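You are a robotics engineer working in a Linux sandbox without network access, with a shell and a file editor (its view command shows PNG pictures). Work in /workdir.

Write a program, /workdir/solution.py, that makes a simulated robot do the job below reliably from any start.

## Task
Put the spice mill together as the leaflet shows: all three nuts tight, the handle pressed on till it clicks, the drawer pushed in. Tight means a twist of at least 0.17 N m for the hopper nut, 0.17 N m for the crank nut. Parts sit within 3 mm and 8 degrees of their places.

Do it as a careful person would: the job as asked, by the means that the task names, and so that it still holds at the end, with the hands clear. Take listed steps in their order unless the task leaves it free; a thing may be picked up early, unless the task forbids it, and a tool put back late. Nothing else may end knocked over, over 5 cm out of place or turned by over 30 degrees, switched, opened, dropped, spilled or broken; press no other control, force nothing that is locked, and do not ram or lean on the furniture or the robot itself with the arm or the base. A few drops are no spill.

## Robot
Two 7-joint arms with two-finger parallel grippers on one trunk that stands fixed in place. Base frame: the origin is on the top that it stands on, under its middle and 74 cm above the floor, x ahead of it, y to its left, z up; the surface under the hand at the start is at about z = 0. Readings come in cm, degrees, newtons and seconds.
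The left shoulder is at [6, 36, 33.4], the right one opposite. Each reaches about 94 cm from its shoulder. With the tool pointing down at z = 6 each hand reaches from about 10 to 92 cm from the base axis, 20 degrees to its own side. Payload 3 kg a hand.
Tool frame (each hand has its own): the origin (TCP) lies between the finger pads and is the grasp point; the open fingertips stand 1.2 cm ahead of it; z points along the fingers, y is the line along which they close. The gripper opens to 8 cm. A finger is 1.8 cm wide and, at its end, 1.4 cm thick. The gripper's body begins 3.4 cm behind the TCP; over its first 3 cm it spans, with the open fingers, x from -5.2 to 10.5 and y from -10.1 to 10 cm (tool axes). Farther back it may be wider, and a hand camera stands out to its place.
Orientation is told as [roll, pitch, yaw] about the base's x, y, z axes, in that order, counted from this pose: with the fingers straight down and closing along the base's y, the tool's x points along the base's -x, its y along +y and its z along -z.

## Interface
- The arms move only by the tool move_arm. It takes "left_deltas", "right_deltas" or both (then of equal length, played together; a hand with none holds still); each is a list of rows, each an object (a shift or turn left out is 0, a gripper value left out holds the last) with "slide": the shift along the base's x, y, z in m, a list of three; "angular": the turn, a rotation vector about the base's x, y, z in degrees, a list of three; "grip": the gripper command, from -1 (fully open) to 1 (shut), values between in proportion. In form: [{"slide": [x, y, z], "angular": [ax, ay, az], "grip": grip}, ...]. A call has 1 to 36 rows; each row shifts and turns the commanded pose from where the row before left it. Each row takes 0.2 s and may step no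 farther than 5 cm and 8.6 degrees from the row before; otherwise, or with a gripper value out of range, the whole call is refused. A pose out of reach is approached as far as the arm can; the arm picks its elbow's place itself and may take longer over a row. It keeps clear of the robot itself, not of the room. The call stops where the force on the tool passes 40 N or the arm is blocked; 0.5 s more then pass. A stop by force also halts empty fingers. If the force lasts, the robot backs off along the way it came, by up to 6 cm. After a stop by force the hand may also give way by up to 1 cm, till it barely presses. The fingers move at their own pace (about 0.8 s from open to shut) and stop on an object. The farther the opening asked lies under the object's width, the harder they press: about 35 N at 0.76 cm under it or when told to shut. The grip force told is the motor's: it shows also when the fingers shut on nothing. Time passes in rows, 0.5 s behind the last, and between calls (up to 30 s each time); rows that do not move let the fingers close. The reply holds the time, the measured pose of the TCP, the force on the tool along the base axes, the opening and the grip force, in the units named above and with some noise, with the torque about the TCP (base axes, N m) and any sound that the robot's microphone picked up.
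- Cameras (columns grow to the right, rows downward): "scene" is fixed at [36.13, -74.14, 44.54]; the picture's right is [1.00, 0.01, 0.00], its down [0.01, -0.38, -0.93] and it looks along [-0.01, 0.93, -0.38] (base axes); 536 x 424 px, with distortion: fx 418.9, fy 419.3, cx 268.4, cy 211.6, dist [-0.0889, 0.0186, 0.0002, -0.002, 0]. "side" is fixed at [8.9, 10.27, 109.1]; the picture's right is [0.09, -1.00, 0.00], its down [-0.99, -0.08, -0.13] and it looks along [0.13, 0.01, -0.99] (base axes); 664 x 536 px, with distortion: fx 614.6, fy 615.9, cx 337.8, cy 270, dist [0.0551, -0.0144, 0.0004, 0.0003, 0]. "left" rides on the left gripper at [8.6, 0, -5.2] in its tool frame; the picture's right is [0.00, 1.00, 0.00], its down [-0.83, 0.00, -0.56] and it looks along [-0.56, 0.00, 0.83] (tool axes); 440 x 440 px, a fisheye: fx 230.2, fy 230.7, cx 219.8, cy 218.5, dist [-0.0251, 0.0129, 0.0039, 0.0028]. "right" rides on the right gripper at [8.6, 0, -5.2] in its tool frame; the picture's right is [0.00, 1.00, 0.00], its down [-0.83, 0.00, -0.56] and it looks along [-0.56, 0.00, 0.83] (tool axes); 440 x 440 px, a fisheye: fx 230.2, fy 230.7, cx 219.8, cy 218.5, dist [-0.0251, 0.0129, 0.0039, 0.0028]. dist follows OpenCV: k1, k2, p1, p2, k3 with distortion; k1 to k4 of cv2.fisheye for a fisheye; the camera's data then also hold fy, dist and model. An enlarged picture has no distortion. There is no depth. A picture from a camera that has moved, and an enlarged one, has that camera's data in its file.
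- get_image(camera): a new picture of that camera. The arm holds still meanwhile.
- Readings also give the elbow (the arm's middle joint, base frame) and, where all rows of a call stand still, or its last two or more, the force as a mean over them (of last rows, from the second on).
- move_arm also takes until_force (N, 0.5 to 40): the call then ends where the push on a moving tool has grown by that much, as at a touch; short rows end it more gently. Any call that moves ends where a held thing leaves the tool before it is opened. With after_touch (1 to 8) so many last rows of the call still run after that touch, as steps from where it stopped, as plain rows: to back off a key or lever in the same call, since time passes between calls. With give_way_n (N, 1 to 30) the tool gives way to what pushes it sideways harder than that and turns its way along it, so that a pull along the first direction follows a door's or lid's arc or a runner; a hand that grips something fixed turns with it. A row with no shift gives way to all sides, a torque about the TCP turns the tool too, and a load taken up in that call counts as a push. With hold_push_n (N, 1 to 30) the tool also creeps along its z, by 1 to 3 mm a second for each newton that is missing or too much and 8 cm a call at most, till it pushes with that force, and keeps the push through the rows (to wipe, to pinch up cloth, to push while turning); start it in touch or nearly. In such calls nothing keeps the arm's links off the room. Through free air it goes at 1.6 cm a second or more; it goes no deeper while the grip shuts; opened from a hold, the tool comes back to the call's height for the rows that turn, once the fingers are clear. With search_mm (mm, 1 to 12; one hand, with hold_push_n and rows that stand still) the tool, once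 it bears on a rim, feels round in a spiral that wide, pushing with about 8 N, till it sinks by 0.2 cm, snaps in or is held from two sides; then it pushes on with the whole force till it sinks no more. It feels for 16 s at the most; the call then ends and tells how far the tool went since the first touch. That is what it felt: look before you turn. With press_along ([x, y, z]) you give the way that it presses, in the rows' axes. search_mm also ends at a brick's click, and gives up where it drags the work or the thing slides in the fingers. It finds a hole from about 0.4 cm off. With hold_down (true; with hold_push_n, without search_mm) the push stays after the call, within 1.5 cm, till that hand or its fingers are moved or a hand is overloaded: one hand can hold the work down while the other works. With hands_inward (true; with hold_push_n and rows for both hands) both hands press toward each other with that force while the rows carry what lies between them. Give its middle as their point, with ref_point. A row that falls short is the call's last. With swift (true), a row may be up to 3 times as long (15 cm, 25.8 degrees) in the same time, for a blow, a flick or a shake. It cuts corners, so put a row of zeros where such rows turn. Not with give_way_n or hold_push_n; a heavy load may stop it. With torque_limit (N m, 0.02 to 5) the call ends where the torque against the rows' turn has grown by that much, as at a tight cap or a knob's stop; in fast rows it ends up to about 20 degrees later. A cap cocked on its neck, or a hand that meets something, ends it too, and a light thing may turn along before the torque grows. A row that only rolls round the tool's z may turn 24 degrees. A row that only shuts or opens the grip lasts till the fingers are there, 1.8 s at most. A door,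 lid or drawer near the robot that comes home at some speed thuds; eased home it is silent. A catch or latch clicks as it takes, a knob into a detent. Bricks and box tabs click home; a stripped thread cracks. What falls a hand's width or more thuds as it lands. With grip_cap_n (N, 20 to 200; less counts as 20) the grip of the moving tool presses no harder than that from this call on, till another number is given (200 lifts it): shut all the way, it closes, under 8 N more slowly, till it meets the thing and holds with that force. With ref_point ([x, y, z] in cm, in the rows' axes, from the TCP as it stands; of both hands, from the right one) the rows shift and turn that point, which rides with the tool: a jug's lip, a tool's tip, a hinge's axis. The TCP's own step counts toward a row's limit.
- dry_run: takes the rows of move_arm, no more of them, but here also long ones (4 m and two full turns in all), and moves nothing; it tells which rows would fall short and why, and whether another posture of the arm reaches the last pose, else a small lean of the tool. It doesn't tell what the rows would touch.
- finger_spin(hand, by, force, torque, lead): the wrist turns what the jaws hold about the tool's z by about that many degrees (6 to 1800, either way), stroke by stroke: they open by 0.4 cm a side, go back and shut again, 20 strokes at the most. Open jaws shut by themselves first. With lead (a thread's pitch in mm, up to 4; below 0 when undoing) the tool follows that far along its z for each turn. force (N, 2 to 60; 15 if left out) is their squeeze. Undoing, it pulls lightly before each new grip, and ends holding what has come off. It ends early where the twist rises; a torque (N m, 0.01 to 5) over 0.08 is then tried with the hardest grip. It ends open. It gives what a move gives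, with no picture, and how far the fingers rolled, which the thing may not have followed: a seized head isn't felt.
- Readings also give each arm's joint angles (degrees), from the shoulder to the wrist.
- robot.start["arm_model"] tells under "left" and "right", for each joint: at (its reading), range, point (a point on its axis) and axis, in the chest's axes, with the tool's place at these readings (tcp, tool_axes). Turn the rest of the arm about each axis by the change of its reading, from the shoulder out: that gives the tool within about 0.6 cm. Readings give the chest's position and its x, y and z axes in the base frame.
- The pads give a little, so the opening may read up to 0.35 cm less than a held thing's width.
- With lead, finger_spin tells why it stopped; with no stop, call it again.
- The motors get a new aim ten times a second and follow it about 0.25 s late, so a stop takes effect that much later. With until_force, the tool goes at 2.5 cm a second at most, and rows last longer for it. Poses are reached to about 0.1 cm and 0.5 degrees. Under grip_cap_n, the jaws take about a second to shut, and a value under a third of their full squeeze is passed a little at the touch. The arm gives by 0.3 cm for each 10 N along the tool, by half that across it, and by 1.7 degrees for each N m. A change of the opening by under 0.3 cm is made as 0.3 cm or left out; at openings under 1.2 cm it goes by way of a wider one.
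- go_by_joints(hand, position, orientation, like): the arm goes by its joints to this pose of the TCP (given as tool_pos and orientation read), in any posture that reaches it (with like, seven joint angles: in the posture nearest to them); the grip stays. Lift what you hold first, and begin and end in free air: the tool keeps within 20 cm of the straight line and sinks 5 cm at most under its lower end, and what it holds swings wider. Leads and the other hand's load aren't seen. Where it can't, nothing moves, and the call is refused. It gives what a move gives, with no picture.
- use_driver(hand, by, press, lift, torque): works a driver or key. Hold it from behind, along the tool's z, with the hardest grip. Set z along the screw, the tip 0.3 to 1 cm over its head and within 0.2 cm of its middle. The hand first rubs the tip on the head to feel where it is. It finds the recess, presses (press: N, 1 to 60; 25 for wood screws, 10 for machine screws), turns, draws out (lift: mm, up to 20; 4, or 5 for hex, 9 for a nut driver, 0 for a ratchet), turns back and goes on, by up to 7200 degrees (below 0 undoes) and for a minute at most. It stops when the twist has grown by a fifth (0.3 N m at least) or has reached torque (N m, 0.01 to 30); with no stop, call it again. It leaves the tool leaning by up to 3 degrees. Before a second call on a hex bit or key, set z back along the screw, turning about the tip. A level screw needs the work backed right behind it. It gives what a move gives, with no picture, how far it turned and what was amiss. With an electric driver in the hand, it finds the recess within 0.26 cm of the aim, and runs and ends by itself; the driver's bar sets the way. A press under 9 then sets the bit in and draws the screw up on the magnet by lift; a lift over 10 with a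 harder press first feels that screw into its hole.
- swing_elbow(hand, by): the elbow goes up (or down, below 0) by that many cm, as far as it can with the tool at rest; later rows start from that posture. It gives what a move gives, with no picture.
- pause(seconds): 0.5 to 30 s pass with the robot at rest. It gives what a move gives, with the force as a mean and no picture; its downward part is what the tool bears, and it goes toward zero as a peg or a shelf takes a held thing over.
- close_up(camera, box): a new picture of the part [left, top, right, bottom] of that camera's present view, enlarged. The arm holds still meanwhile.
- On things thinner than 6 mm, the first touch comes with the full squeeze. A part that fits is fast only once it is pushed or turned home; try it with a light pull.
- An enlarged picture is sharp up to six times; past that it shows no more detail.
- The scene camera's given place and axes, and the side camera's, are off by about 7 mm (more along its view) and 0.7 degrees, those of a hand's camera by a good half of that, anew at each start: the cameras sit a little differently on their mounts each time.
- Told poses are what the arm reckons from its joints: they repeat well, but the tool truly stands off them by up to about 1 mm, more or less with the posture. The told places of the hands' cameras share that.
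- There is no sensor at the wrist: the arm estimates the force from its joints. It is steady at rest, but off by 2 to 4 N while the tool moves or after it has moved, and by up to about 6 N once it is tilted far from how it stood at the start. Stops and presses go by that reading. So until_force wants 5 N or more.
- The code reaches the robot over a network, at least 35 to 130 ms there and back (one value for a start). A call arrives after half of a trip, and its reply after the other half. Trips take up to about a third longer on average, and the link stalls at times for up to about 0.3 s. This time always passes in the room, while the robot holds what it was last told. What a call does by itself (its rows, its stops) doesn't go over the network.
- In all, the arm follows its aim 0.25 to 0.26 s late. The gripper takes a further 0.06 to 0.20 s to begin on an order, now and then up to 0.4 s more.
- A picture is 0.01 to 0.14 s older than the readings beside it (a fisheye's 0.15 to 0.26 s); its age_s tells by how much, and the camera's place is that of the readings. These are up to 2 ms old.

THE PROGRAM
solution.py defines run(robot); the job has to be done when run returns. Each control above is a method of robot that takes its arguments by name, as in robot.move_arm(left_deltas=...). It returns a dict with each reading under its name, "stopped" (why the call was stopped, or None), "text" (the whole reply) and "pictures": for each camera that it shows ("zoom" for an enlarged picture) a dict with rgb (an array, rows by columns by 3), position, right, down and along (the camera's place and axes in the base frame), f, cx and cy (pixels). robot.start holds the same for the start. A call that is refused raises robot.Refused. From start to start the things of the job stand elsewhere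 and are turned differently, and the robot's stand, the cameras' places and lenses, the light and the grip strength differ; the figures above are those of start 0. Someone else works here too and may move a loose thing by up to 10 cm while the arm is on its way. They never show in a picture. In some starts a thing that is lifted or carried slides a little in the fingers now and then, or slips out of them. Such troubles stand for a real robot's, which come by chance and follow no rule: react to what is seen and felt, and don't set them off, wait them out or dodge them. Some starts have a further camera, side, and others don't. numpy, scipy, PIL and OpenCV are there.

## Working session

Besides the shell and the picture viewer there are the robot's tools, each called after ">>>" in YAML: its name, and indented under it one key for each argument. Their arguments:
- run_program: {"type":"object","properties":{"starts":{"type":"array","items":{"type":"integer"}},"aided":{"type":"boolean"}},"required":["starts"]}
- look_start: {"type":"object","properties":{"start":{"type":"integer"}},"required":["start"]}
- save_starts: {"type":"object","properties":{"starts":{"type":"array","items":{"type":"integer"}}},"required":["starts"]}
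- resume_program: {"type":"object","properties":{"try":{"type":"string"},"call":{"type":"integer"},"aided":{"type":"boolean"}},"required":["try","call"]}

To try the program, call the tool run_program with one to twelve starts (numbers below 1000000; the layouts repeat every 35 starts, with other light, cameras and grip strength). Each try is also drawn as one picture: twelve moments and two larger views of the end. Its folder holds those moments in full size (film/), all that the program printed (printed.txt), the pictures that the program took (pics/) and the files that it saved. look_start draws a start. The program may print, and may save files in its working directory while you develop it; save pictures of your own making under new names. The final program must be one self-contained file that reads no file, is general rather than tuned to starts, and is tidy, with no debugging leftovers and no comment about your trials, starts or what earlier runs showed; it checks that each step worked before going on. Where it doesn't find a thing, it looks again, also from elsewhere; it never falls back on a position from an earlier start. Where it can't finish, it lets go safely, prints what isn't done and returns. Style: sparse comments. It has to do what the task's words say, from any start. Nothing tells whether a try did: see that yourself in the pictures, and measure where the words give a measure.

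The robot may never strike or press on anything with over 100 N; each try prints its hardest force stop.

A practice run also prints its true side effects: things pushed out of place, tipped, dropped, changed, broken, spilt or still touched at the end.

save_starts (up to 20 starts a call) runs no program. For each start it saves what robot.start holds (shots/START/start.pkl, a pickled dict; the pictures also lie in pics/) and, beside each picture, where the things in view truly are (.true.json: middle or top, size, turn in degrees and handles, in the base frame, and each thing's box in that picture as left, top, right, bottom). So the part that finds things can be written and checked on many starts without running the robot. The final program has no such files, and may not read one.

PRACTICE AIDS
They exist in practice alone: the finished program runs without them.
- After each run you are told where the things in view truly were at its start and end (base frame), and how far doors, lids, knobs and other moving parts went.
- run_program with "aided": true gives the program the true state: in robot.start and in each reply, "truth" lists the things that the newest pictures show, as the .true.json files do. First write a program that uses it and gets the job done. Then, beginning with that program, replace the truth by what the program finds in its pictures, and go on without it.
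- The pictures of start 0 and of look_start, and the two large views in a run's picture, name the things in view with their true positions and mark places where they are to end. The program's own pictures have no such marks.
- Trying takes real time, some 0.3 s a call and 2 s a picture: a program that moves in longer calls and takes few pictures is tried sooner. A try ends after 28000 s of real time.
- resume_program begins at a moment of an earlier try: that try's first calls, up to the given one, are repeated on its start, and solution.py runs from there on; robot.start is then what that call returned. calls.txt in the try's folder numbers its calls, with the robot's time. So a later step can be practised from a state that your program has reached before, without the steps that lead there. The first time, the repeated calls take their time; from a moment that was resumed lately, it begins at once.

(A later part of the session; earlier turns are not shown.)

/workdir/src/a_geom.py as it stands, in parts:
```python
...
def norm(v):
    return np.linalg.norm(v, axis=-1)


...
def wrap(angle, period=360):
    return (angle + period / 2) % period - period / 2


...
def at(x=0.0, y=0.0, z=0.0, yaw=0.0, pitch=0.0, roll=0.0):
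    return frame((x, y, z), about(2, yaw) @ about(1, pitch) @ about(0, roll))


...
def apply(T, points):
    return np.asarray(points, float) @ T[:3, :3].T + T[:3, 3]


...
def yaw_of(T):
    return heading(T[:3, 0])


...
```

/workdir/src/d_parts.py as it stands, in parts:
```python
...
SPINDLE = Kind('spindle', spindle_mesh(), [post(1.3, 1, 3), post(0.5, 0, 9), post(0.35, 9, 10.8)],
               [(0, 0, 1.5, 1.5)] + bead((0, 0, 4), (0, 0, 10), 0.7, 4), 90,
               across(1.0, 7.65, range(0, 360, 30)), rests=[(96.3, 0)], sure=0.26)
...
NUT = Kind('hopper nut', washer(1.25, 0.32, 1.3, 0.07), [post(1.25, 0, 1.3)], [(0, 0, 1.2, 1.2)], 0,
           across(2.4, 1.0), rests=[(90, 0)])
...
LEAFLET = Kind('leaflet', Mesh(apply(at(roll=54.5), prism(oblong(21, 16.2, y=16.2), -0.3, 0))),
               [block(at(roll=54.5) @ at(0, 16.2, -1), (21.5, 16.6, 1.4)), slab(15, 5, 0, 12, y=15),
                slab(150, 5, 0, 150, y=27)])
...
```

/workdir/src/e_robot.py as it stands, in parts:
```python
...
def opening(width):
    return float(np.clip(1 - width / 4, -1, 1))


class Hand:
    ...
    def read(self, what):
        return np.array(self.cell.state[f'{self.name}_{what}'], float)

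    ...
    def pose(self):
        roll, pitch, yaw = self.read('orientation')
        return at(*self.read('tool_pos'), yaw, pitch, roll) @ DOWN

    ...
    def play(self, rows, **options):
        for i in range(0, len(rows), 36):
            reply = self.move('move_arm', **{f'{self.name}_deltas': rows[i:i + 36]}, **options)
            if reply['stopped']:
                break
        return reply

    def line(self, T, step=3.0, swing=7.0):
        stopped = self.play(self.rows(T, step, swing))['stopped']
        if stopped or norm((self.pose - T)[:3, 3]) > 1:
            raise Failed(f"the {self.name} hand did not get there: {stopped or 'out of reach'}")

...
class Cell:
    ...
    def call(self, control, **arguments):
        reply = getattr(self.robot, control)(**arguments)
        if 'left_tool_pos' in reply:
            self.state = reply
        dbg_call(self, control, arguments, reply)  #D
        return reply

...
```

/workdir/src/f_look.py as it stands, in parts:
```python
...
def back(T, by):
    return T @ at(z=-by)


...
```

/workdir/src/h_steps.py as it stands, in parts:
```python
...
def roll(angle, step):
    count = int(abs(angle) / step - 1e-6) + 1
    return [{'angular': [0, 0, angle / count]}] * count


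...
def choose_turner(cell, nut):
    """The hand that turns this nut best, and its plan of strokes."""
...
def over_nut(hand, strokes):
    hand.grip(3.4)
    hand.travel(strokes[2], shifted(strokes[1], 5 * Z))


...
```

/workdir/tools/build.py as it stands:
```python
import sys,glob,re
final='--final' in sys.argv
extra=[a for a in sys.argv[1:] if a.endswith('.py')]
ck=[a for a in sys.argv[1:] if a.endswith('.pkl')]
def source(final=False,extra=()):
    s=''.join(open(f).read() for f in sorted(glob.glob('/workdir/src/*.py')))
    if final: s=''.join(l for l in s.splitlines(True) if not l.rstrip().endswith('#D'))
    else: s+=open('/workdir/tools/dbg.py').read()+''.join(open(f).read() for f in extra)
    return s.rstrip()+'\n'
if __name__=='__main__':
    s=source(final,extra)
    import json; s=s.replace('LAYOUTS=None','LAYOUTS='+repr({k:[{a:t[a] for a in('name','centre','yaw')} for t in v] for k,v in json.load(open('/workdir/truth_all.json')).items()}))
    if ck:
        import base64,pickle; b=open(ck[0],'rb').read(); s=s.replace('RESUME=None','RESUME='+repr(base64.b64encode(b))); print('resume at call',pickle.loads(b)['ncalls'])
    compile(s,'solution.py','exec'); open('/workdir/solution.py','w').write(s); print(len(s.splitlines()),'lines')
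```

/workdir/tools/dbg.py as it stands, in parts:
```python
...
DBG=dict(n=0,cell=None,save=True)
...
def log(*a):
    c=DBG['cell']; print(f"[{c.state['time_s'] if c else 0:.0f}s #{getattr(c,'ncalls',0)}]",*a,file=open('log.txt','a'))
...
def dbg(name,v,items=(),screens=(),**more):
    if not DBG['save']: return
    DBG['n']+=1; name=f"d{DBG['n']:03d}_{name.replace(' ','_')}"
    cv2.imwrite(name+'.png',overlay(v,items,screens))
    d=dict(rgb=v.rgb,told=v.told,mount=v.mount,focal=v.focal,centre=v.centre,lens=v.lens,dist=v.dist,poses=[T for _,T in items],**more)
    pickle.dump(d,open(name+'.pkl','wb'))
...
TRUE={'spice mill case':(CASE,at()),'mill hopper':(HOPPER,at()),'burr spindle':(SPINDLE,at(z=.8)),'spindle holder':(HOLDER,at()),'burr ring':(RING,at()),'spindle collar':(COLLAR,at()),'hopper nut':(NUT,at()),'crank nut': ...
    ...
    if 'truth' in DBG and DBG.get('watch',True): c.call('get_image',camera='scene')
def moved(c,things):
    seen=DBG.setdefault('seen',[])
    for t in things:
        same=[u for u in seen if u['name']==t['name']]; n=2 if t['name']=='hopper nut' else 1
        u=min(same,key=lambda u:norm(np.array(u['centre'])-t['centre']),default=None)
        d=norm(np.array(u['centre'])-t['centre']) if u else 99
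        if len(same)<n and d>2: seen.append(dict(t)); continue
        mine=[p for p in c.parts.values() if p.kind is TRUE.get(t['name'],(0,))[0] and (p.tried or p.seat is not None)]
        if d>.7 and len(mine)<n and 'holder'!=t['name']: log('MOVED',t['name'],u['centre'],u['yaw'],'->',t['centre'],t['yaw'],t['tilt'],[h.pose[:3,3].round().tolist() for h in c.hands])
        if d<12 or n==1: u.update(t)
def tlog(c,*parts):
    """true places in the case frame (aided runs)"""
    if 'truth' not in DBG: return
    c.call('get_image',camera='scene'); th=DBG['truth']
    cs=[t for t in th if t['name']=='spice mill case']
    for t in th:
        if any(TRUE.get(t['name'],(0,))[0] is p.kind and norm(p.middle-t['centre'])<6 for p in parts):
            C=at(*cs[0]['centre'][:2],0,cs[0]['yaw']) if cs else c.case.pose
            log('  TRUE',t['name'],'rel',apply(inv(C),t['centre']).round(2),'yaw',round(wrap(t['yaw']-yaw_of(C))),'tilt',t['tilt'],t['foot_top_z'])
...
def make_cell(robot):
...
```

>>> run_program:
  starts: [21]
  aided: true

```text
start 21: the program ran to its end; ended at 1121 s after 912 calls; force stops 1, the hardest at 40 N; side effects: none; picture: runs/032_start21/film.png
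truly, at the start (base frame, cm): spice mill case middle [34.8, -8.1, 5.3], turned 1.0 degrees; burr spindle middle [26.8, 10.2, 6.2], turned -82.0 degrees; burr ring middle [39.8, 14.5, 1.2], turned 36.0 degrees; mill hopper middle [21.9, 25.0, 2.3], turned 121.0 degrees; spindle collar middle [16.4, 5.2, 0.6], turned -153.0 degrees; mill crank middle [20.8, -41.7, 1.2], turned -5.0 degrees; mill drawer middle [36.7, -33.2, 1.9], turned 84.0 degrees; hopper nut middle [25.4, -21.9, 0.7], turned 91.0 degrees; hopper nut middle [40.5, -22.0, 0.7], turned -157.0 degrees; crank nut middle [9.7, -15.4, 1.0], turned -80.0 degrees; crank handle middle [16.0, -9.2, 1.3], turned -88.0 degrees; mill leaflet middle [58.4, -21.1, 13.3], turned -91.0 degrees
truly, at the end (base frame, cm): spice mill case middle [34.7, -8.1, 5.3], turned 2.0 degrees; burr spindle middle [34.8, -8.0, 10.8], turned -93.0 degrees; burr ring middle [34.7, -8.0, 8.2], turned 2.0 degrees; mill hopper middle [34.7, -8.0, 10.9], turned 2.0 degrees; spindle collar middle [34.8, -8.1, 13.7], turned 116.0 degrees; mill crank middle [38.4, -7.9, 15.5], turned 2.0 degrees; mill drawer middle [34.8, -10.2, 2.9], turned 2.0 degrees; hopper nut middle [41.9, -7.8, 9.8], turned 122.0 degrees; hopper nut middle [27.5, -8.3, 9.8], turned -138.0 degrees; crank nut middle [34.8, -8.0, 16.1], turned -122.0 degrees; crank handle middle [42.0, -7.7, 16.8], turned 31.0 degrees
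trying again: the case is not where it was
trying again: the case is not where it was
trying again: the fingers met something at the drawer
trying again: the right hand did not get there: stopped in row 1 (right hand): the force on the tool passed its limit at 40 N (the readings are from after the stop); the commanded pose is now the measured one
trying again: the fingers met something at the drawer
the spice mill is together
```

```bash
cd /workdir; cat > tools/lg.sh <<'E'
#!/bin/bash
# usage: lg.sh run_dir [from-step-regex]  : compact log
grep -v -e '] stroke' -e CHECKPOINT -e 'changed by as much' -e '] aligned' -e 'inspect.* 0\.[6-9]' -e 'sight.* 0\.[6-9][0-9]* \[' $1/log.txt | sed -n "/${2:-.}/,\$p" | sed 's/  */ /g; s/ M\[[^]]*\]//; s/\[ /[/g' | cut -c1-${3:-190}
E
chmod +x tools/lg.sh; tools/lg.sh runs/032_start21 'STEP hopper on' | head -120
```

```text
[117s #135] STEP hopper on the case
[117s #135] fit plan hopper right 2.19 1.8 [0. 0. 4.65] ypr[0. 0. 0.]
[136s #151] gripped pos[21.82, 25.05, 4.7] o[0.3, 0.1, 121.2] F[-1.2, -0.9, 1.0] w1.79 g25.9
[153s #169] lowered [0.01 -0.01 0.07] pos[34.77, -8.1, 13.33] o[0.0, -0.2, 1.5] F[-4.3, -2.2, 2.6] w1.79 g25.8
[156s #172] offset hopper 0.78 [-0.01 -0.03 0.11] ypr[0.2 -0.1 0.1]
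[156s #173] TRUE mill hopper rel [0. 0. 10.9] yaw 0 tilt 0 [8.6, 13.1]
[157s #174] STEP first hopper nut tight
[157s #174] fit plan hopper nut left 0.88 2.4 [0. 0. 1.35] ypr[-160. 0. 0.]
[171s #186] gripped pos[25.35, -22.02, 1.39] o[0.0, 0.0, -69.0] F[-1.0, -1.0, -0.2] w2.38 g25.9
[173s #187] MOVED hopper nut [25.4, -21.9, 0.7] 91.0 -> [25.4, -21.9, 5.6] 91.0 0 [[25.0, -22.0, 6.0], [36.0, -48.0, 42.0]]
[174s #189] MOVED hopper nut [25.4, -21.9, 5.6] 91.0 -> [25.4, -21.9, 11.7] 91.0 0 [[25.0, -22.0, 12.0], [36.0, -48.0, 42.0]]
[175s #190] MOVED hopper nut [25.4, -21.9, 11.7] 91.0 -> [41.9, -7.9, 19.7] 142.0 0 [[42.0, -8.0, 20.0], [36.0, -48.0, 42.0]]
[176s #191] MOVED hopper nut [40.5, -22.0, 0.7] -157.0 -> [41.9, -7.9, 13.8] 142.0 0 [[42.0, -8.0, 14.0], [36.0, -48.0, 42.0]]
[176s #192] MOVED hopper nut [40.5, -22.0, 0.7] -157.0 -> [41.9, -7.9, 13.8] 142.0 0 [[42.0, -8.0, 14.0], [36.0, -48.0, 42.0]]
[176s #193] MOVED hopper nut [40.5, -22.0, 0.7] -157.0 -> [41.9, -7.9, 13.8] 142.0 0 [[42.0, -8.0, 14.0], [36.0, -48.0, 42.0]]
[176s #194] MOVED hopper nut [40.5, -22.0, 0.7] -157.0 -> [41.9, -7.9, 13.8] 142.0 0 [[42.0, -8.0, 14.0], [36.0, -48.0, 42.0]]
[177s #195] MOVED hopper nut [40.5, -22.0, 0.7] -157.0 -> [41.9, -8.1, 11.7] 142.0 0 [[42.0, -8.0, 12.0], [36.0, -48.0, 42.0]]
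[178s #196] MOVED hopper nut [40.5, -22.0, 0.7] -157.0 -> [41.9, -8.0, 11.6] 142.0 0 [[42.0, -8.0, 12.0], [36.0, -48.0, 42.0]]
[178s #197] MOVED hopper nut [40.5, -22.0, 0.7] -157.0 -> [41.9, -8.0, 11.6] 142.0 0 [[42.0, -8.0, 12.0], [36.0, -48.0, 42.0]]
[178s #198] MOVED hopper nut [40.5, -22.0, 0.7] -157.0 -> [41.9, -8.0, 11.6] 142.0 0 [[42.0, -8.0, 12.0], [36.0, -48.0, 42.0]]
[179s #199] MOVED hopper nut [40.5, -22.0, 0.7] -157.0 -> [41.9, -8.0, 11.6] 142.0 0 [[42.0, -8.0, 12.0], [36.0, -48.0, 42.0]]
[180s #200] MOVED hopper nut [40.5, -22.0, 0.7] -157.0 -> [41.9, -8.0, 11.6] 142.0 0 [[42.0, -8.0, 12.0], [36.0, -48.0, 42.0]]
[181s #201] MOVED hopper nut [40.5, -22.0, 0.7] -157.0 -> [41.9, -8.1, 11.7] 142.0 0 [[42.0, -8.0, 12.0], [36.0, -48.0, 42.0]]
[182s #202] MOVED hopper nut [40.5, -22.0, 0.7] -157.0 -> [41.9, -8.0, 11.7] 142.0 0 [[42.0, -8.0, 12.0], [36.0, -48.0, 42.0]]
[182s #203] MOVED hopper nut [40.5, -22.0, 0.7] -157.0 -> [41.9, -8.0, 11.6] 142.0 0 [[42.0, -8.0, 12.0], [36.0, -48.0, 42.0]]
[185s #204] MOVED hopper nut [40.5, -22.0, 0.7] -157.0 -> [42.0, -8.0, 10.4] 144.0 0 [[42.0, -8.0, 11.0], [36.0, -48.0, 42.0]]
[185s #204] lowered [0.1 0.06 0.01] pos[42.02, -7.99, 11.08] o[0.3, -0.1, -18.7] F[-0.9, -1.3, 1.5] w2.38 g26.1
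[186s #205] MOVED hopper nut [40.5, -22.0, 0.7] -157.0 -> [42.0, -8.0, 10.4] 144.0 0 [[42.0, -8.0, 11.0], [36.0, -48.0, 42.0]]
[188s #206] MOVED hopper nut [40.5, -22.0, 0.7] -157.0 -> [42.0, -8.0, 10.4] 144.0 0 [[42.0, -8.0, 18.0], [36.0, -48.0, 42.0]]
[188s #207] MOVED hopper nut [40.5, -22.0, 0.7] -157.0 -> [42.0, -8.0, 10.4] 144.0 0 [[42.0, -8.0, 18.0], [36.0, -48.0, 42.0]]
[188s #207] offset hopper nut 0.78 [-0.04 0.06 0.53] ypr[0.2 -0.2 0.3]
[188s #208] MOVED hopper nut [40.5, -22.0, 0.7] -157.0 -> [42.0, -8.0, 10.4] 144.0 0 [[42.0, -8.0, 18.0], [36.0, -48.0, 42.0]]
[188s #208] TRUE hopper nut rel [7.2 -0.03 10.4 ] yaw 143 tilt 0 [9.7, 11.0]
[189s #209] MOVED hopper nut [40.5, -22.0, 0.7] -157.0 -> [42.0, -8.0, 10.4] 144.0 0 [[42.0, -8.0, 18.0], [36.0, -48.0, 42.0]]
[191s #210] MOVED hopper nut [40.5, -22.0, 0.7] -157.0 -> [42.0, -8.0, 10.4] 144.0 0 [[42.0, -8.0, 24.0], [36.0, -48.0, 42.0]]
[195s #211] MOVED hopper nut [40.5, -22.0, 0.7] -157.0 -> [42.0, -8.0, 10.4] 144.0 0 [[42.0, -8.0, 16.0], [36.0, -48.0, 42.0]]
[195s #212] MOVED hopper nut [40.5, -22.0, 0.7] -157.0 -> [42.0, -8.0, 10.4] 144.0 0 [[42.0, -8.0, 16.0], [36.0, -48.0, 42.0]]
[198s #213] MOVED hopper nut [40.5, -22.0, 0.7] -157.0 -> [42.0, -8.0, 10.4] 144.0 0 [[42.0, -8.0, 11.0], [36.0, -48.0, 42.0]]
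[199s #214] MOVED hopper nut [40.5, -22.0, 0.7] -157.0 -> [42.0, -8.0, 10.4] 144.0 0 [[42.0, -8.0, 11.0], [36.0, -48.0, 42.0]]
[201s #215] MOVED hopper nut [40.5, -22.0, 0.7] -157.0 -> [42.0, -7.9, 10.3] 59.0 0 [[42.0, -8.0, 11.0], [36.0, -48.0, 42.0]]
[203s #216] MOVED hopper nut [40.5, -22.0, 0.7] -157.0 -> [42.0, -7.9, 10.3] 59.0 0 [[42.0, -8.0, 11.0], [36.0, -48.0, 42.0]]
[206s #217] MOVED hopper nut [40.5, -22.0, 0.7] -157.0 -> [42.0, -7.9, 10.3] -31.0 0 [[42.0, -8.0, 11.0], [36.0, -48.0, 42.0]]
[208s #218] MOVED hopper nut [40.5, -22.0, 0.7] -157.0 -> [42.0, -7.9, 10.3] -31.0 0 [[42.0, -8.0, 11.0], [36.0, -48.0, 42.0]]
[211s #219] MOVED hopper nut [40.5, -22.0, 0.7] -157.0 -> [42.0, -7.9, 10.3] -121.0 0 [[42.0, -8.0, 11.0], [36.0, -48.0, 42.0]]
[213s #220] MOVED hopper nut [40.5, -22.0, 0.7] -157.0 -> [42.0, -7.9, 10.3] -121.0 0 [[42.0, -8.0, 11.0], [36.0, -48.0, 42.0]]
[215s #221] MOVED hopper nut [40.5, -22.0, 0.7] -157.0 -> [42.0, -7.9, 10.3] 149.0 0 [[42.0, -8.0, 11.0], [36.0, -48.0, 42.0]]
[218s #222] MOVED hopper nut [40.5, -22.0, 0.7] -157.0 -> [42.0, -7.9, 10.3] 149.0 0 [[42.0, -8.0, 11.0], [36.0, -48.0, 42.0]]
[220s #223] MOVED hopper nut [40.5, -22.0, 0.7] -157.0 -> [42.0, -7.9, 10.2] 59.0 0 [[42.0, -8.0, 11.0], [36.0, -48.0, 42.0]]
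[223s #224] MOVED hopper nut [40.5, -22.0, 0.7] -157.0 -> [42.0, -7.9, 10.2] 59.0 0 [[42.0, -8.0, 11.0], [36.0, -48.0, 42.0]]
[225s #225] MOVED hopper nut [40.5, -22.0, 0.7] -157.0 -> [42.0, -7.9, 10.2] -31.0 0 [[42.0, -8.0, 11.0], [36.0, -48.0, 42.0]]
[227s #226] MOVED hopper nut [40.5, -22.0, 0.7] -157.0 -> [42.0, -7.9, 10.2] -31.0 0 [[42.0, -8.0, 11.0], [36.0, -48.0, 42.0]]
[229s #227] MOVED hopper nut [40.5, -22.0, 0.7] -157.0 -> [42.0, -7.9, 10.2] -121.0 0 [[42.0, -8.0, 11.0], [36.0, -48.0, 42.0]]
[231s #228] MOVED hopper nut [40.5, -22.0, 0.7] -157.0 -> [42.0, -7.9, 10.2] -121.0 0 [[42.0, -8.0, 11.0], [36.0, -48.0, 42.0]]
[234s #229] MOVED hopper nut [40.5, -22.0, 0.7] -157.0 -> [42.0, -7.9, 10.2] 149.0 0 [[42.0, -8.0, 11.0], [36.0, -48.0, 42.0]]
[236s #230] MOVED hopper nut [40.5, -22.0, 0.7] -157.0 -> [42.0, -7.9, 10.2] 149.0 0 [[42.0, -8.0, 11.0], [36.0, -48.0, 42.0]]
[239s #231] MOVED hopper nut [40.5, -22.0, 0.7] -157.0 -> [42.0, -7.9, 10.1] 59.0 0 [[42.0, -8.0, 11.0], [36.0, -48.0, 42.0]]
[240s #232] MOVED hopper nut [40.5, -22.0, 0.7] -157.0 -> [42.0, -7.9, 10.1] 59.0 0 [[42.0, -8.0, 11.0], [36.0, -48.0, 42.0]]
[243s #233] MOVED hopper nut [40.5, -22.0, 0.7] -157.0 -> [42.0, -7.9, 10.1] -30.0 0 [[42.0, -8.0, 11.0], [36.0, -48.0, 42.0]]
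[245s #234] MOVED hopper nut [40.5, -22.0, 0.7] -157.0 -> [42.0, -7.9, 10.1] -31.0 0 [[42.0, -8.0, 11.0], [36.0, -48.0, 42.0]]
[248s #235] MOVED hopper nut [40.5, -22.0, 0.7] -157.0 -> [42.0, -7.9, 10.1] -121.0 0 [[42.0, -8.0, 11.0], [36.0, -48.0, 42.0]]
[249s #236] MOVED hopper nut [40.5, -22.0, 0.7] -157.0 -> [42.0, -7.9, 10.1] -121.0 0 [[42.0, -8.0, 11.0], [36.0, -48.0, 42.0]]
[252s #237] MOVED hopper nut [40.5, -22.0, 0.7] -157.0 -> [42.0, -7.9, 10.1] 149.0 0 [[42.0, -8.0, 11.0], [36.0, -48.0, 42.0]]
[254s #238] MOVED hopper nut [40.5, -22.0, 0.7] -157.0 -> [42.0, -7.9, 10.1] 149.0 0 [[42.0, -8.0, 11.0], [36.0, -48.0, 42.0]]
[256s #239] MOVED hopper nut [40.5, -22.0, 0.7] -157.0 -> [42.0, -7.9, 10.0] 59.0 0 [[42.0, -8.0, 11.0], [36.0, -48.0, 42.0]]
[258s #240] MOVED hopper nut [40.5, -22.0, 0.7] -157.0 -> [42.0, -7.9, 10.0] 59.0 0 [[42.0, -8.0, 11.0], [36.0, -48.0, 42.0]]
[261s #241] MOVED hopper nut [40.5, -22.0, 0.7] -157.0 -> [42.0, -7.9, 10.0] -31.0 0 [[42.0, -8.0, 11.0], [36.0, -48.0, 42.0]]
[264s #242] MOVED hopper nut [40.5, -22.0, 0.7] -157.0 -> [42.0, -7.9, 10.0] -31.0 0 [[42.0, -8.0, 11.0], [36.0, -48.0, 42.0]]
[266s #243] MOVED hopper nut [40.5, -22.0, 0.7] -157.0 -> [42.0, -7.9, 10.0] -121.0 0 [[42.0, -8.0, 11.0], [36.0, -48.0, 42.0]]
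[269s #244] MOVED hopper nut [40.5, -22.0, 0.7] -157.0 -> [42.0, -7.9, 10.0] -121.0 0 [[42.0, -8.0, 11.0], [36.0, -48.0, 42.0]]
[271s #245] MOVED hopper nut [40.5, -22.0, 0.7] -157.0 -> [42.0, -7.9, 10.0] 149.0 0 [[42.0, -8.0, 11.0], [36.0, -48.0, 42.0]]
[273s #246] MOVED hopper nut [40.5, -22.0, 0.7] -157.0 -> [42.0, -7.9, 10.0] 149.0 0 [[42.0, -8.0, 11.0], [36.0, -48.0, 42.0]]
[275s #247] MOVED hopper nut [40.5, -22.0, 0.7] -157.0 -> [42.0, -7.9, 9.9] 59.0 0 [[42.0, -8.0, 11.0], [36.0, -48.0, 42.0]]
[277s #248] MOVED hopper nut [40.5, -22.0, 0.7] -157.0 -> [42.0, -7.9, 9.9] 59.0 0 [[42.0, -8.0, 11.0], [36.0, -48.0, 42.0]]
[280s #249] MOVED hopper nut [40.5, -22.0, 0.7] -157.0 -> [42.0, -7.8, 9.9] -31.0 0 [[42.0, -8.0, 11.0], [36.0, -48.0, 42.0]]
[283s #250] MOVED hopper nut [40.5, -22.0, 0.7] -157.0 -> [42.0, -7.8, 9.9] -31.0 0 [[42.0, -8.0, 11.0], [36.0, -48.0, 42.0]]
[286s #251] MOVED hopper nut [40.5, -22.0, 0.7] -157.0 -> [42.0, -7.8, 9.9] -121.0 0 [[42.0, -8.0, 11.0], [36.0, -48.0, 42.0]]
[288s #252] MOVED hopper nut [40.5, -22.0, 0.7] -157.0 -> [42.0, -7.8, 9.9] -121.0 0 [[42.0, -8.0, 11.0], [36.0, -48.0, 42.0]]
[290s #253] MOVED hopper nut [40.5, -22.0, 0.7] -157.0 -> [42.0, -7.8, 9.9] 149.0 0 [[42.0, -8.0, 11.0], [36.0, -48.0, 42.0]]
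[292s #254] MOVED hopper nut [40.5, -22.0, 0.7] -157.0 -> [42.0, -7.8, 9.9] 149.0 0 [[42.0, -8.0, 11.0], [36.0, -48.0, 42.0]]
[295s #255] MOVED hopper nut [40.5, -22.0, 0.7] -157.0 -> [42.0, -7.8, 9.8] 59.0 0 [[42.0, -8.0, 11.0], [36.0, -48.0, 42.0]]
[297s #256] MOVED hopper nut [40.5, -22.0, 0.7] -157.0 -> [42.0, -7.8, 9.8] 59.0 0 [[42.0, -8.0, 11.0], [36.0, -48.0, 42.0]]
[300s #257] MOVED hopper nut [40.5, -22.0, 0.7] -157.0 -> [42.0, -7.8, 9.8] -32.0 0 [[42.0, -8.0, 11.0], [36.0, -48.0, 42.0]]
[302s #258] MOVED hopper nut [40.5, -22.0, 0.7] -157.0 -> [42.0, -7.8, 9.8] -32.0 0 [[42.0, -8.0, 11.0], [36.0, -48.0, 42.0]]
[304s #259] MOVED hopper nut [40.5, -22.0, 0.7] -157.0 -> [42.0, -7.8, 9.8] -121.0 0 [[42.0, -8.0, 11.0], [36.0, -48.0, 42.0]]
[307s #260] MOVED hopper nut [40.5, -22.0, 0.7] -157.0 -> [42.0, -7.8, 9.8] -122.0 0 [[42.0, -8.0, 11.0], [36.0, -48.0, 42.0]]
[309s #261] MOVED hopper nut [40.5, -22.0, 0.7] -157.0 -> [42.0, -7.8, 9.8] 149.0 0 [[42.0, -8.0, 11.0], [36.0, -48.0, 42.0]]
[311s #262] MOVED hopper nut [40.5, -22.0, 0.7] -157.0 -> [42.0, -7.8, 9.8] 148.0 0 [[42.0, -8.0, 11.0], [36.0, -48.0, 42.0]]
[314s #263] move_arm says ['stopped in row 7 (left hand): the torque grew by the amount asked; the commanded pose is now the measured one']
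[314s #263] MOVED hopper nut [40.5, -22.0, 0.7] -157.0 -> [42.0, -7.8, 9.8] 123.0 0 [[42.0, -8.0, 11.0], [36.0, -48.0, 42.0]]
[316s #264] MOVED hopper nut [40.5, -22.0, 0.7] -157.0 -> [42.0, -7.8, 9.8] 123.0 0 [[42.0, -8.0, 11.0], [36.0, -48.0, 42.0]]
[316s #265] MOVED hopper nut [40.5, -22.0, 0.7] -157.0 -> [42.0, -7.8, 9.8] 123.0 0 [[42.0, -8.0, 11.0], [36.0, -48.0, 42.0]]
[317s #266] MOVED hopper nut [40.5, -22.0, 0.7] -157.0 -> [42.0, -7.8, 9.8] 123.0 0 [[42.0, -8.0, 11.0], [36.0, -48.0, 42.0]]
[318s #267] MOVED hopper nut [40.5, -22.0, 0.7] -157.0 -> [42.0, -7.8, 9.8] 123.0 0 [[42.0, -8.0, 11.0], [36.0, -48.0, 42.0]]
[319s #268] MOVED hopper nut [40.5, -22.0, 0.7] -157.0 -> [42.0, -7.8, 9.8] 123.0 0 [[42.0, -8.0, 11.0], [36.0, -48.0, 42.0]]
[320s #269] MOVED hopper nut [40.5, -22.0, 0.7] -157.0 -> [42.0, -7.8, 9.8] 123.0 0 [[42.0, -8.0, 11.0], [36.0, -48.0, 42.0]]
[320s #270] MOVED hopper nut [40.5, -22.0, 0.7] -157.0 -> [42.0, -7.8, 9.8] 123.0 0 [[42.0, -8.0, 11.0], [36.0, -48.0, 42.0]]
[321s #271] MOVED hopper nut [40.5, -22.0, 0.7] -157.0 -> [42.0, -7.8, 9.8] 123.0 0 [[42.0, -8.0, 11.0], [36.0, -48.0, 42.0]]
[322s #272] MOVED hopper nut [40.5, -22.0, 0.7] -157.0 -> [42.0, -7.8, 9.8] 123.0 0 [[42.0, -8.0, 11.0], [36.0, -48.0, 42.0]]
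[322s #273] MOVED hopper nut [40.5, -22.0, 0.7] -157.0 -> [42.0, -7.8, 9.8] 123.0 0 [[42.0, -8.0, 11.0], [36.0, -48.0, 42.0]]
[323s #274] MOVED hopper nut [40.5, -22.0, 0.7] -157.0 -> [42.0, -7.8, 9.8] 123.0 0 [[42.0, -8.0, 11.0], [36.0, -48.0, 42.0]]
[324s #275] MOVED hopper nut [40.5, -22.0, 0.7] -157.0 -> [42.0, -7.8, 9.8] 123.0 0 [[42.0, -8.0, 11.0], [36.0, -48.0, 42.0]]
[325s #276] MOVED hopper nut [40.5, -22.0, 0.7] -157.0 -> [42.0, -7.8, 9.8] 123.0 0 [[42.0, -8.0, 11.0], [36.0, -48.0, 42.0]]
[326s #277] MOVED hopper nut [40.5, -22.0, 0.7] -157.0 -> [42.0, -7.8, 9.8] 123.0 0 [[42.0, -8.0, 11.0], [36.0, -48.0, 42.0]]
[327s #278] MOVED hopper nut [40.5, -22.0, 0.7] -157.0 -> [42.0, -7.8, 9.8] 123.0 0 [[42.0, -8.0, 11.0], [36.0, -48.0, 42.0]]
[328s #279] MOVED hopper nut [40.5, -22.0, 0.7] -157.0 -> [42.0, -7.8, 9.8] 123.0 0 [[42.0, -8.0, 11.0], [36.0, -48.0, 42.0]]
[329s #280] MOVED hopper nut [40.5, -22.0, 0.7] -157.0 -> [42.0, -7.8, 9.8] 123.0 0 [[42.0, -8.0, 11.0], [36.0, -48.0, 42.0]]
[330s #281] MOVED hopper nut [40.5, -22.0, 0.7] -157.0 -> [42.0, -7.8, 9.8] 123.0 0 [[42.0, -8.0, 11.0], [36.0, -48.0, 42.0]]
[331s #282] MOVED hopper nut [40.5, -22.0, 0.7] -157.0 -> [42.0, -7.8, 9.8] 123.0 0 [[42.0, -8.0, 11.0], [36.0, -48.0, 42.0]]
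[331s #283] MOVED hopper nut [40.5, -22.0, 0.7] -157.0 -> [42.0, -7.8, 9.8] 123.0 0 [[42.0, -8.0, 11.0], [36.0, -48.0, 42.0]]
[332s #284] MOVED hopper nut [40.5, -22.0, 0.7] -157.0 -> [42.0, -7.8, 9.8] 123.0 0 [[42.0, -8.0, 11.0], [36.0, -48.0, 42.0]]
[333s #285] MOVED hopper nut [40.5, -22.0, 0.7] -157.0 -> [42.0, -7.8, 9.8] 123.0 0 [[42.0, -8.0, 11.0], [36.0, -48.0, 42.0]]
[334s #286] MOVED hopper nut [40.5, -22.0, 0.7] -157.0 -> [42.0, -7.8, 9.8] 122.0 0 [[42.0, -8.0, 11.0], [36.0, -48.0, 42.0]]
[334s #287] MOVED hopper nut [40.5, -22.0, 0.7] -157.0 -> [42.0, -7.8, 9.8] 122.0 0 [[42.0, -8.0, 11.0], [36.0, -48.0, 42.0]]
[335s #288] MOVED hopper nut [40.5, -22.0, 0.7] -157.0 -> [42.0, -7.8, 9.7] 122.0 0 [[42.0, -8.0, 11.0], [36.0, -48.0, 42.0]]
[336s #289] MOVED hopper nut [40.5, -22.0, 0.7] -157.0 -> [42.0, -7.8, 9.7] 122.0 0 [[42.0, -8.0, 11.0], [36.0, -48.0, 42.0]]
[337s #290] MOVED hopper nut [40.5, -22.0, 0.7] -157.0 -> [42.0, -7.8, 9.7] 122.0 0 [[42.0, -8.0, 11.0], [36.0, -48.0, 42.0]]
[337s #291] MOVED hopper nut [40.5, -22.0, 0.7] -157.0 -> [42.0, -7.8, 9.7] 122.0 0 [[42.0, -8.0, 11.0], [36.0, -48.0, 42.0]]
[337s #291] twists 0.14 [0.23 0.14 0.08 -0.15 0.1 0.11 0.1 0.05 -0.01 -0.08 -0. 0.26]
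[338s #292] MOVED hopper nut [40.5, -22.0, 0.7] -157.0 -> [42.0, -7.8, 9.7] 122.0 0 [[42.0, -8.0, 11.0], [36.0, -48.0, 42.0]]
[339s #293] MOVED hopper nut [40.5, -22.0, 0.7] -157.0 -> [42.0, -7.8, 9.7] 122.0 0 [[42.0, -8.0, 16.0], [36.0, -48.0, 42.0]]
```

```bash
cd /workdir; python3 - <<'E'
s=open('tools/dbg.py').read()
a=s.index('def moved('); b=s.index('def tlog(')
s=s[:a]+'''def moved(c,things):
    for t in things:
        k=TRUE.get(t['name'],(0,))[0]; ps=[p for p in c.parts.values() if p.kind is k and p.pose is not None]
        if not ps or any(h.held in ps for h in c.hands) or (t['centre'][2]>5.5 and k not in(SPINDLE,LEAFLET)) or any(p.seat is not None for p in ps if k is not NUT): continue
        d=min(norm((p.middle if k is not LEAFLET else apply(p.pose,(0,9.6,13.3)))[:2]-t['centre'][:2]) for p in ps); key=(t['name'],round(d/3))
        if d>1.6 and key not in DBG.setdefault('seen',set()):
            DBG['seen'].add(key); log('MOVED',t['name'],round(d,1),t['centre'],t['yaw'],t['tilt'],[h.pose[:3,3].round().tolist() for h in c.hands])
'''+s[b:]
open('tools/dbg.py','w').write(s)
E
tools/lg.sh runs/032_start21 'STEP second' | grep -v 'MOVED hopper nut' | head -90; grep MOVED runs/032_start21/log.txt | grep -v 'hopper nut' | head -5
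```

```text
[340s #296] STEP second hopper nut tight
[340s #296] fit plan hopper nut right 0.67 2.4 [0. 0. 1.35] ypr[-80. 0. 0.]
[355s #309] gripped pos[40.37, -22.04, 1.39] o[-0.1, -0.3, 123.0] F[-3.4, -1.1, 2.2] w2.38 g26.5
[371s #329] lowered [-0.03 -0.01 0.14] pos[27.57, -8.31, 11.14] o[-0.4, -0.1, 162.4] F[-2.6, -1.7, 1.0] w2.38 g26.7
[374s #332] offset hopper nut 0.73 [0.07 0.05 0.64] ypr[0. -0.4 0.2]
[374s #333] TRUE hopper nut rel [-7.21 -0.05 10.4 ] yaw -122 tilt 0 [9.7, 11.0]
[445s #363] move_arm says ['stopped in row 4 (right hand): the torque grew by the amount asked; the commanded pose is now the measured one']
[468s #391] twists 0.01 [0.2 0.09 -0.09 -0.07 -0.15 0.09 0.14 0.07 0.11 0.12 0.15 0.02]
[568s #451] twists 0.0 [0.12 0.07 -0.18 0.26 0.39 0.23 0.13 0.29 0.12 0.25 0.2 0.16]
[570s #454] offset hopper nut 0.73 [0.08 -0.05 0.11] ypr[-0.6 0. 0.3]
[570s #455] TRUE hopper nut rel [-7.2 0.05 9.8 ] yaw -140 tilt 0 [9.1, 10.4]
[571s #456] STEP collar on the spindle
[571s #456] fit plan collar left 1.51 2.35 [-0.06 0.1 1.59] ypr[120. 20. 0.]
[585s #468] gripped pos[16.58, 5.08, 1.74] o[-0.3, 19.9, -32.9] F[-1.2, -0.6, -1.4] w2.22 g25.7
[598s #481] lowered [0.05 -0.06 0.14] pos[34.9, -8.14, 14.8] o[0.2, 19.0, 2.3] F[-0.3, 0.2, 0.1] w2.22 g25.6
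[600s #484] offset collar 0.77 [0.07 0.1 0.19] ypr[-0.4 -0.4 -0.3]
[600s #485] TRUE spindle collar rel [0. 0. 13.7] yaw -119 tilt 0 [13.1, 14.2]
[601s #486] STEP crank on the square
[603s #489] square 0.46 -1.6
[603s #489] shift plan crank right 1.84 [21.44 -41.76 1.65] ypr[-5. 40. 0.] [38.41 16. 0. ] ypr[0. 0. 0.]
[621s #504] gripped pos[21.31, -41.83, 1.69] o[0.0, 40.0, -5.2] F[-0.6, -0.3, -0.6] w1.76 g26.6
[634s #514] put pos[42.51, 16.08, 1.88] o[0.2, 39.6, 0.3] F[-1.8, -1.2, -3.1] w1.76 g26.5
[636s #516] fit plan crank left 0.65 1.78 [1.6 0. 1.35] ypr[0. 0. 0.]
[653s #533] gripped pos[39.93, 16.18, 1.41] o[0.0, -0.1, 0.4] F[-1.3, -0.1, 0.2] w1.72 g26.0
[663s #545] lowered [0.05 -0.04 0.08] pos[36.22, -8.12, 15.69] o[0.8, -0.3, 0.8] F[-1.1, -1.3, 0.3] w1.72 g26.4
[666s #548] TRUE mill crank rel [3.8 -0.13 14.9 ] yaw -2 tilt 11 [12.8, 17.0]
[667s #549] STEP crank nut tight
[667s #549] fit plan crank nut left 0.96 2.4 [0. 0. 1.35] ypr[-140. 0. 0.]
[679s #558] gripped pos[9.4, -15.32, 1.36] o[0.0, 0.0, 139.6] F[-1.6, -1.6, 1.3] w2.38 g26.0
[694s #577] lowered [-0.05 -0.02 -0.04] pos[34.6, -8.0, 17.07] o[0.3, -0.1, -159.3] F[-1.1, -5.4, 1.1] w2.38 g25.4
[698s #580] offset crank nut 0.75 [0.06 -0.02 0.48] ypr[0.1 0.8 -0.4]
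[698s #581] TRUE crank nut rel [0.1 -0. 16.7] yaw -23 tilt 1 [15.7, 17.7]
[699s #584] crank 0.77 [0.05 -0.21 -0.05] ypr[-1.7 7.4 -1.3]
[699s #584] stop left [39.55 -3.13 14.1 ] ypr[-135. -60. 0.] [10. 23. 17. 122. 53. 72. -142.] 45 [34.6 -8.08 16.85] ypr[30. 0. 0.]
[872s #678] twists -0.02 [0.04 0.08 0.03 0.19 0.09 0.13 0.26 0.31 0.36 0.26 0.22 0.19]
[874s #681] offset crank nut 0.75 [0.13 -0.01 -0.01] ypr[1.3 0. 0. ]
[874s #682] TRUE crank nut rel [0.1 0.1 16.1] yaw -57 tilt 0 [15.1, 17.1]
[877s #684] STEP crank along the case
[884s #691] crank 0.73 [0.15 0.01 -0.02] ypr[67.5 -0.3 -1.8]
[891s #695] crank 0.71 [0.18 -0.03 -0. ] ypr[0.2 -0.4 -0.4]
[893s #696] STEP handle pressed on
[893s #696] shift plan handle left 2.12 [16. -9.22 1.63] ypr[2. 0. 4.] [38.48 26.88 1.51] ypr[150. 86. -180.]
[915s #713] gripped pos[16.04, -9.15, 1.6] o[4.0, -0.2, 1.8] F[-0.4, -1.4, -1.1] w3.47 g26.2
[925s #721] put pos[40.02, 25.89, 1.61] o[3.9, 0.1, 59.8] F[-1.2, -0.5, 0.5] w3.47 g26.3
[927s #723] fit plan handle right 1.63 2.6 [-0.33 -0. 2.42] ypr[180. 70. 0.]
[938s #732] sight handle 0.55 [38.55 26.88 1.41] ypr[149.1 86. -180. ] moved [0.09 0.04 0.07] ypr[0.1 0. 0.9]
[942s #736] gripped pos[40.68, 25.59, 1.67] o[0.0, -24.0, 149.1] F[-1.0, -2.0, 2.7] w2.5 g26.0
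[954s #750] lowered [-0.02 0. -0.13] pos[42.38, -7.41, 18.55] o[-3.9, 69.8, 38.0] F[-1.3, 2.0, 0.6] w2.5 g25.9
[957s #751] pressed 15 pos[42.43, -7.37, 17.45] o[-4.2, 69.8, 37.7] F[0.8, 1.2, 13.8] w2.5 g26.0
[960s #752] move_arm says ['heard: snap']
[960s #752] pressed 21 pos[42.43, -7.4, 16.58] o[-3.8, 69.8, 38.2] F[-0.8, 2.7, 16.9] w2.46 g26.2
[963s #755] offset handle 0.72 [0.15 -0. -0.22] ypr[-0.2 -0.7 -0.4]
[963s #756] TRUE mill crank rel [3.7 0.07 15.5 ] yaw 0 tilt 1 [14.2, 16.7]
[963s #756] TRUE crank handle rel [7.31 0.14 16.8 ] yaw 29 tilt 1 [15.0, 18.6]
[964s #757] STEP crank still along the case
[974s #765] crank 0.82 [0.02 -0.05 0.1 ] ypr[-0.6 2.4 -0.4]
[976s #766] STEP drawer pushed in
[976s #766] fit plan drawer right 3.19 0.32 [4. 1.71 2.64] ypr[90. -15. 0.]
[984s #773] sight drawer 0.5 [39.77 -33.58 0.1 ] ypr[84.8 0. 0. ] moved [-0.05 0.16 0.1 ] ypr[0.8 0. 0. ]
[990s #779] gripped pos[38.45, -29.4, 2.76] o[0.3, -15.1, 174.7] F[-0.4, -0.3, -0.6] w0.35 g25.7
[997s #786] sight case 0.42 [34.72 -8.13 -0. ] ypr[1.9 0. 0. ] moved [0.11 -0.05 -0. ] ypr[-0.4 0. 0. ]
[1000s #791] sight case 0.39 [34.76 -8.2 -0.03] ypr[1.5 0. 0. ] moved [0.04 -0.08 -0.03] ypr[-0.4 0. 0. ]
[1000s #791] FAILED the case is not where it was
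[1003s #797] REFOUND {'name': 'spice mill case', 'centre': [34.7, -8.1, 5.3], 'size': [19.0, 13.2, 10.5], 'yaw': 2.0, 'tilt': 0, 'foot_top_z': [0.0, 10.5]} thought [34.7 -8.1 5.3]
[1007s #801] sight case 0.36 [34.65 -8.24 -0. ] ypr[1.8 0. 0. ] moved [-0.06 -0.14 -0. ] ypr[-0.2 0. 0. ]
[1007s #801] FAILED the case is not where it was
[1018s #809] put pos[35.32, -27.29, 2.79] o[-0.3, -15.0, 149.6] F[1.0, -2.2, 2.9] w0.35 g25.4
[1024s #817] REFOUND {'name': 'spice mill case', 'centre': [34.7, -8.1, 5.3], 'size': [19.0, 13.2, 10.5], 'yaw': 2.0, 'tilt': 0, 'foot_top_z': [0.0, 10.5]} thought [34.7 -8.1 5.4]
[1024s #817] REFOUND {'name': 'mill drawer', 'centre': [32.1, -30.1, 1.9], 'size': [9.6, 12.3, 3.8], 'yaw': 59.0, 'tilt': 0, 'foot_top_z': [0.0, 3.9]} thought [32. -30. 1.9]
[1024s #817] fit plan drawer right 2.04 0.32 [4. 1.55 2.55] ypr[-90. 45. 0.]
[1029s #822] sight drawer 0.59 [34.85 -31.82 0.04] ypr[59.4 0. 0. ] moved [-0.06 0.01 0.04] ypr[0.4 0. 0. ]
[1032s #824] FAILED the fingers met something at the drawer
[1037s #832] REFOUND {'name': 'spice mill case', 'centre': [34.7, -8.1, 5.3], 'size': [19.0, 13.2, 10.5], 'yaw': 2.0, 'tilt': 0, 'foot_top_z': [0.0, 10.5]} thought [34.7 -8.1 5.4]
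[1037s #832] REFOUND {'name': 'mill drawer', 'centre': [31.8, -29.9, 1.9], 'size': [9.6, 12.3, 3.8], 'yaw': 59.0, 'tilt': 0, 'foot_top_z': [0.0, 3.9]} thought [32. -30.2 1.9]
[1037s #832] fit plan drawer right 2.44 0.32 [4. 1.55 2.55] ypr[-90. 45. 0.]
[1042s #837] sight drawer 0.55 [34.6 -31.67 0.05] ypr[59.5 0. 0. ] moved [-0.08 -0.06 0.05] ypr[0.5 0. 0. ]
[1043s #838] move_arm says ['stopped in row 1 (right hand): the force on the tool passed its limit at 40 N (the readings are from after the stop); the commanded pose is now the measured one'
[1043s #838] FAILED the right hand did not get there: stopped in row 1 (right hand): the force on the tool passed its limit at 40 N (the readings are from after the stop); the commanded pose
[1048s #846] REFOUND {'name': 'spice mill case', 'centre': [34.7, -8.1, 5.3], 'size': [19.0, 13.2, 10.5], 'yaw': 2.0, 'tilt': 0, 'foot_top_z': [0.0, 10.5]} thought [34.7 -8.1 5.4]
[1048s #846] REFOUND {'name': 'mill drawer', 'centre': [31.6, -29.8, 1.9], 'size': [9.6, 12.3, 3.8], 'yaw': 60.0, 'tilt': 0, 'foot_top_z': [0.0, 3.9]} thought [31.8 -30. 1.9]
[1048s #846] fit plan drawer right 2.84 0.32 [4. 1.55 2.55] ypr[-90. 45. 0.]
[1054s #851] sight drawer 0.59 [34.49 -31.56 0.07] ypr[60.1 0. 0. ] moved [-0.07 -0.13 0.07] ypr[0.1 0. 0. ]
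[1056s #853] FAILED the fingers met something at the drawer
[1061s #861] REFOUND {'name': 'spice mill case', 'centre': [34.7, -8.1, 5.3], 'size': [19.0, 13.2, 10.5], 'yaw': 2.0, 'tilt': 0, 'foot_top_z': [0.0, 10.5]} thought [34.7 -8.1 5.4]
[1061s #861] REFOUND {'name': 'mill drawer', 'centre': [30.1, -28.9, 1.9], 'size': [9.6, 12.3, 3.8], 'yaw': 60.0, 'tilt': 0, 'foot_top_z': [0.0, 3.9]} thought [31.7 -29.9 1.9]
[1061s #861] fit plan drawer left 3.14 1.74 [-0. -2.54 2.26] ypr[-90. 15. 0.]
[1076s #874] gripped pos[35.1, -31.71, 2.24] o[-0.2, 15.3, -29.9] F[-1.2, -1.0, -0.5] w1.68 g25.2
[1079s #880] inspect drawer 0.43 change [-0.02 0. 0.03] ypr[-0.1 -0.3 0.2]
[1082s #885] inspect drawer 0.46 change [-0. 0.02 -0.04] ypr[-0.3 0.1 -0.2]
[1087s #887] slid [-0.03 -0. -0.01] pos[34.93, -21.01, 3.43] o[0.3, 14.5, -88.9] F[-0.6, -2.3, -1.3] w1.68 g25.8
```

```bash
cd /workdir; cat > tools/x_3.py <<'E'
def run(robot):
    c=make_cell(robot); nut=c.parts['hopper nut']; DBG['watch']=False
    hand,strokes=choose_turner(c,nut); over_nut(hand,strokes); mid,sw=strokes[1],strokes[3]
    hand.line(mid,1.)
    for grip in (opening(3.4),1,1):
        hand.play([{'grip':opening(3.4)}]); hand.line(mid@at(yaw=-sw),1,8); hand.play([{'grip':grip}]); out=[]
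        for i in range(22):
            r=hand.play(roll(-3,3)+[{}]*5); out.append((r[hand.name+'_moment'][2],r[hand.name+'_width'],r[hand.name+'_grip_force'],wrap(yaw_of(hand.pose)-yaw_of(mid)-sw+3*i+3)))
        out=np.array(out); log('M',out[:,0].round(2)); log('w',out[:,1]); log('g',out[:,2].round()); log('lag',out[:,3].round(1)); tlog(c,nut)
        log('still',[hand.play([{}])[hand.name+'_moment'][2] for _ in range(8)],[c.call('pause',seconds=1)[hand.name+'_moment'][2] for _ in range(5)])
    hand.grip(3.4); hand.line(back(hand.pose,5))
E
python3 tools/build.py tools/x_3.py runs/032_start21/ck_5.pkl; sort -n /tmp/f0.txt /tmp/f1.txt | tr -d "'" | cut -c1-200 | tail -10
```

```text
resume at call 296
1986 lines
25 ok ["room([[39,10],[27,8]],[cranknut,hoppernut])", aside:crank nut, "room([[39,10],[27,8]],[hoppernut])", aside:hopper nut, room([[39,10],[27,8]],[]), slow:case:31]  42s 3505deg
26 ok [shift:burr ring, shift:hopper, shift:hopper nut, shift:collar]  30s 3558deg
27 ok [shift:burr ring, shift:crank, shift:handle]  23s 3504deg
28 ok ["room([[38,-0],[36,-0]],[hoppernut])", aside:hopper nut, room([[38,-0],[36,-0]],[]), shift:burr ring, shift:hopper nut]  34s 3621deg
29 ok ["room([[17,18],[31,8]],[hoppernut,drawer])", aside:hopper nut, "room([[17,18],[31,8]],[drawer])", aside:drawer, room([[17,18],[31,8]],[]), shift:crank nut]  41s 3489deg
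30 ok ["room([[19,15],[27,9]],[hoppernut,drawer])", aside:hopper nut, "room([[19,15],[27,9]],[drawer])", aside:drawer, room([[19,15],[27,9]],[]), slow:case:27, shift:crank]  42s 3561deg
31 ok [shift:hopper nut, shift:crank, shift:handle]  24s 3506deg
32 ok [aside:drawer]  18s 3394deg
33 ok [shift:handle]  17s 3236deg
34 ok ["room([[40,1],[38,-9]],[hoppernut])", aside:hopper nut, room([[40,1],[38,-9]],[]), slow:case:28, shift:crank nut]  47s 3187deg
```

>>> resume_program:
  try: "032_start21"
  call: 296
  aided: true

```text
start 21: the program ran to its end; ended at 516 s after 122 calls; force stops 0; side effects: none; picture: runs/033_start21/film.png
truly, at the start (base frame, cm): spice mill case middle [34.8, -8.1, 5.3], turned 1.0 degrees; burr spindle middle [26.8, 10.2, 6.2], turned -82.0 degrees; burr ring middle [39.8, 14.5, 1.2], turned 36.0 degrees; mill hopper middle [21.9, 25.0, 2.3], turned 121.0 degrees; spindle collar middle [16.4, 5.2, 0.6], turned -153.0 degrees; mill crank middle [20.8, -41.7, 1.2], turned -5.0 degrees; mill drawer middle [36.7, -33.2, 1.9], turned 84.0 degrees; hopper nut middle [25.4, -21.9, 0.7], turned 91.0 degrees; hopper nut middle [40.5, -22.0, 0.7], turned -157.0 degrees; crank nut middle [9.7, -15.4, 1.0], turned -80.0 degrees; crank handle middle [16.0, -9.2, 1.3], turned -88.0 degrees; mill leaflet middle [58.4, -21.1, 13.3], turned -91.0 degrees
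truly, at the end (base frame, cm): spice mill case middle [34.8, -8.0, 5.3], turned 2.0 degrees; burr spindle middle [34.8, -8.1, 10.8], turned -89.0 degrees; burr ring middle [34.8, -8.1, 8.2], turned 2.0 degrees; mill hopper middle [34.8, -8.0, 10.9], turned 2.0 degrees; spindle collar middle [16.4, 5.2, 0.6], turned -153.0 degrees; mill crank middle [20.8, -41.7, 1.2], turned -5.0 degrees; mill drawer middle [36.7, -33.2, 1.9], turned 84.0 degrees; hopper nut middle [42.0, -7.8, 9.7], turned 118.0 degrees; hopper nut middle [40.5, -22.0, 0.7], turned -157.0 degrees; crank nut middle [9.7, -15.4, 1.0], turned -80.0 degrees; crank handle middle [16.0, -9.2, 1.3], turned -88.0 degrees; mill leaflet middle [58.4, -21.1, 13.3], turned -91.0 degrees; spindle holder middle [26.8, 10.2, 0.9], turned -82.0 degrees
```

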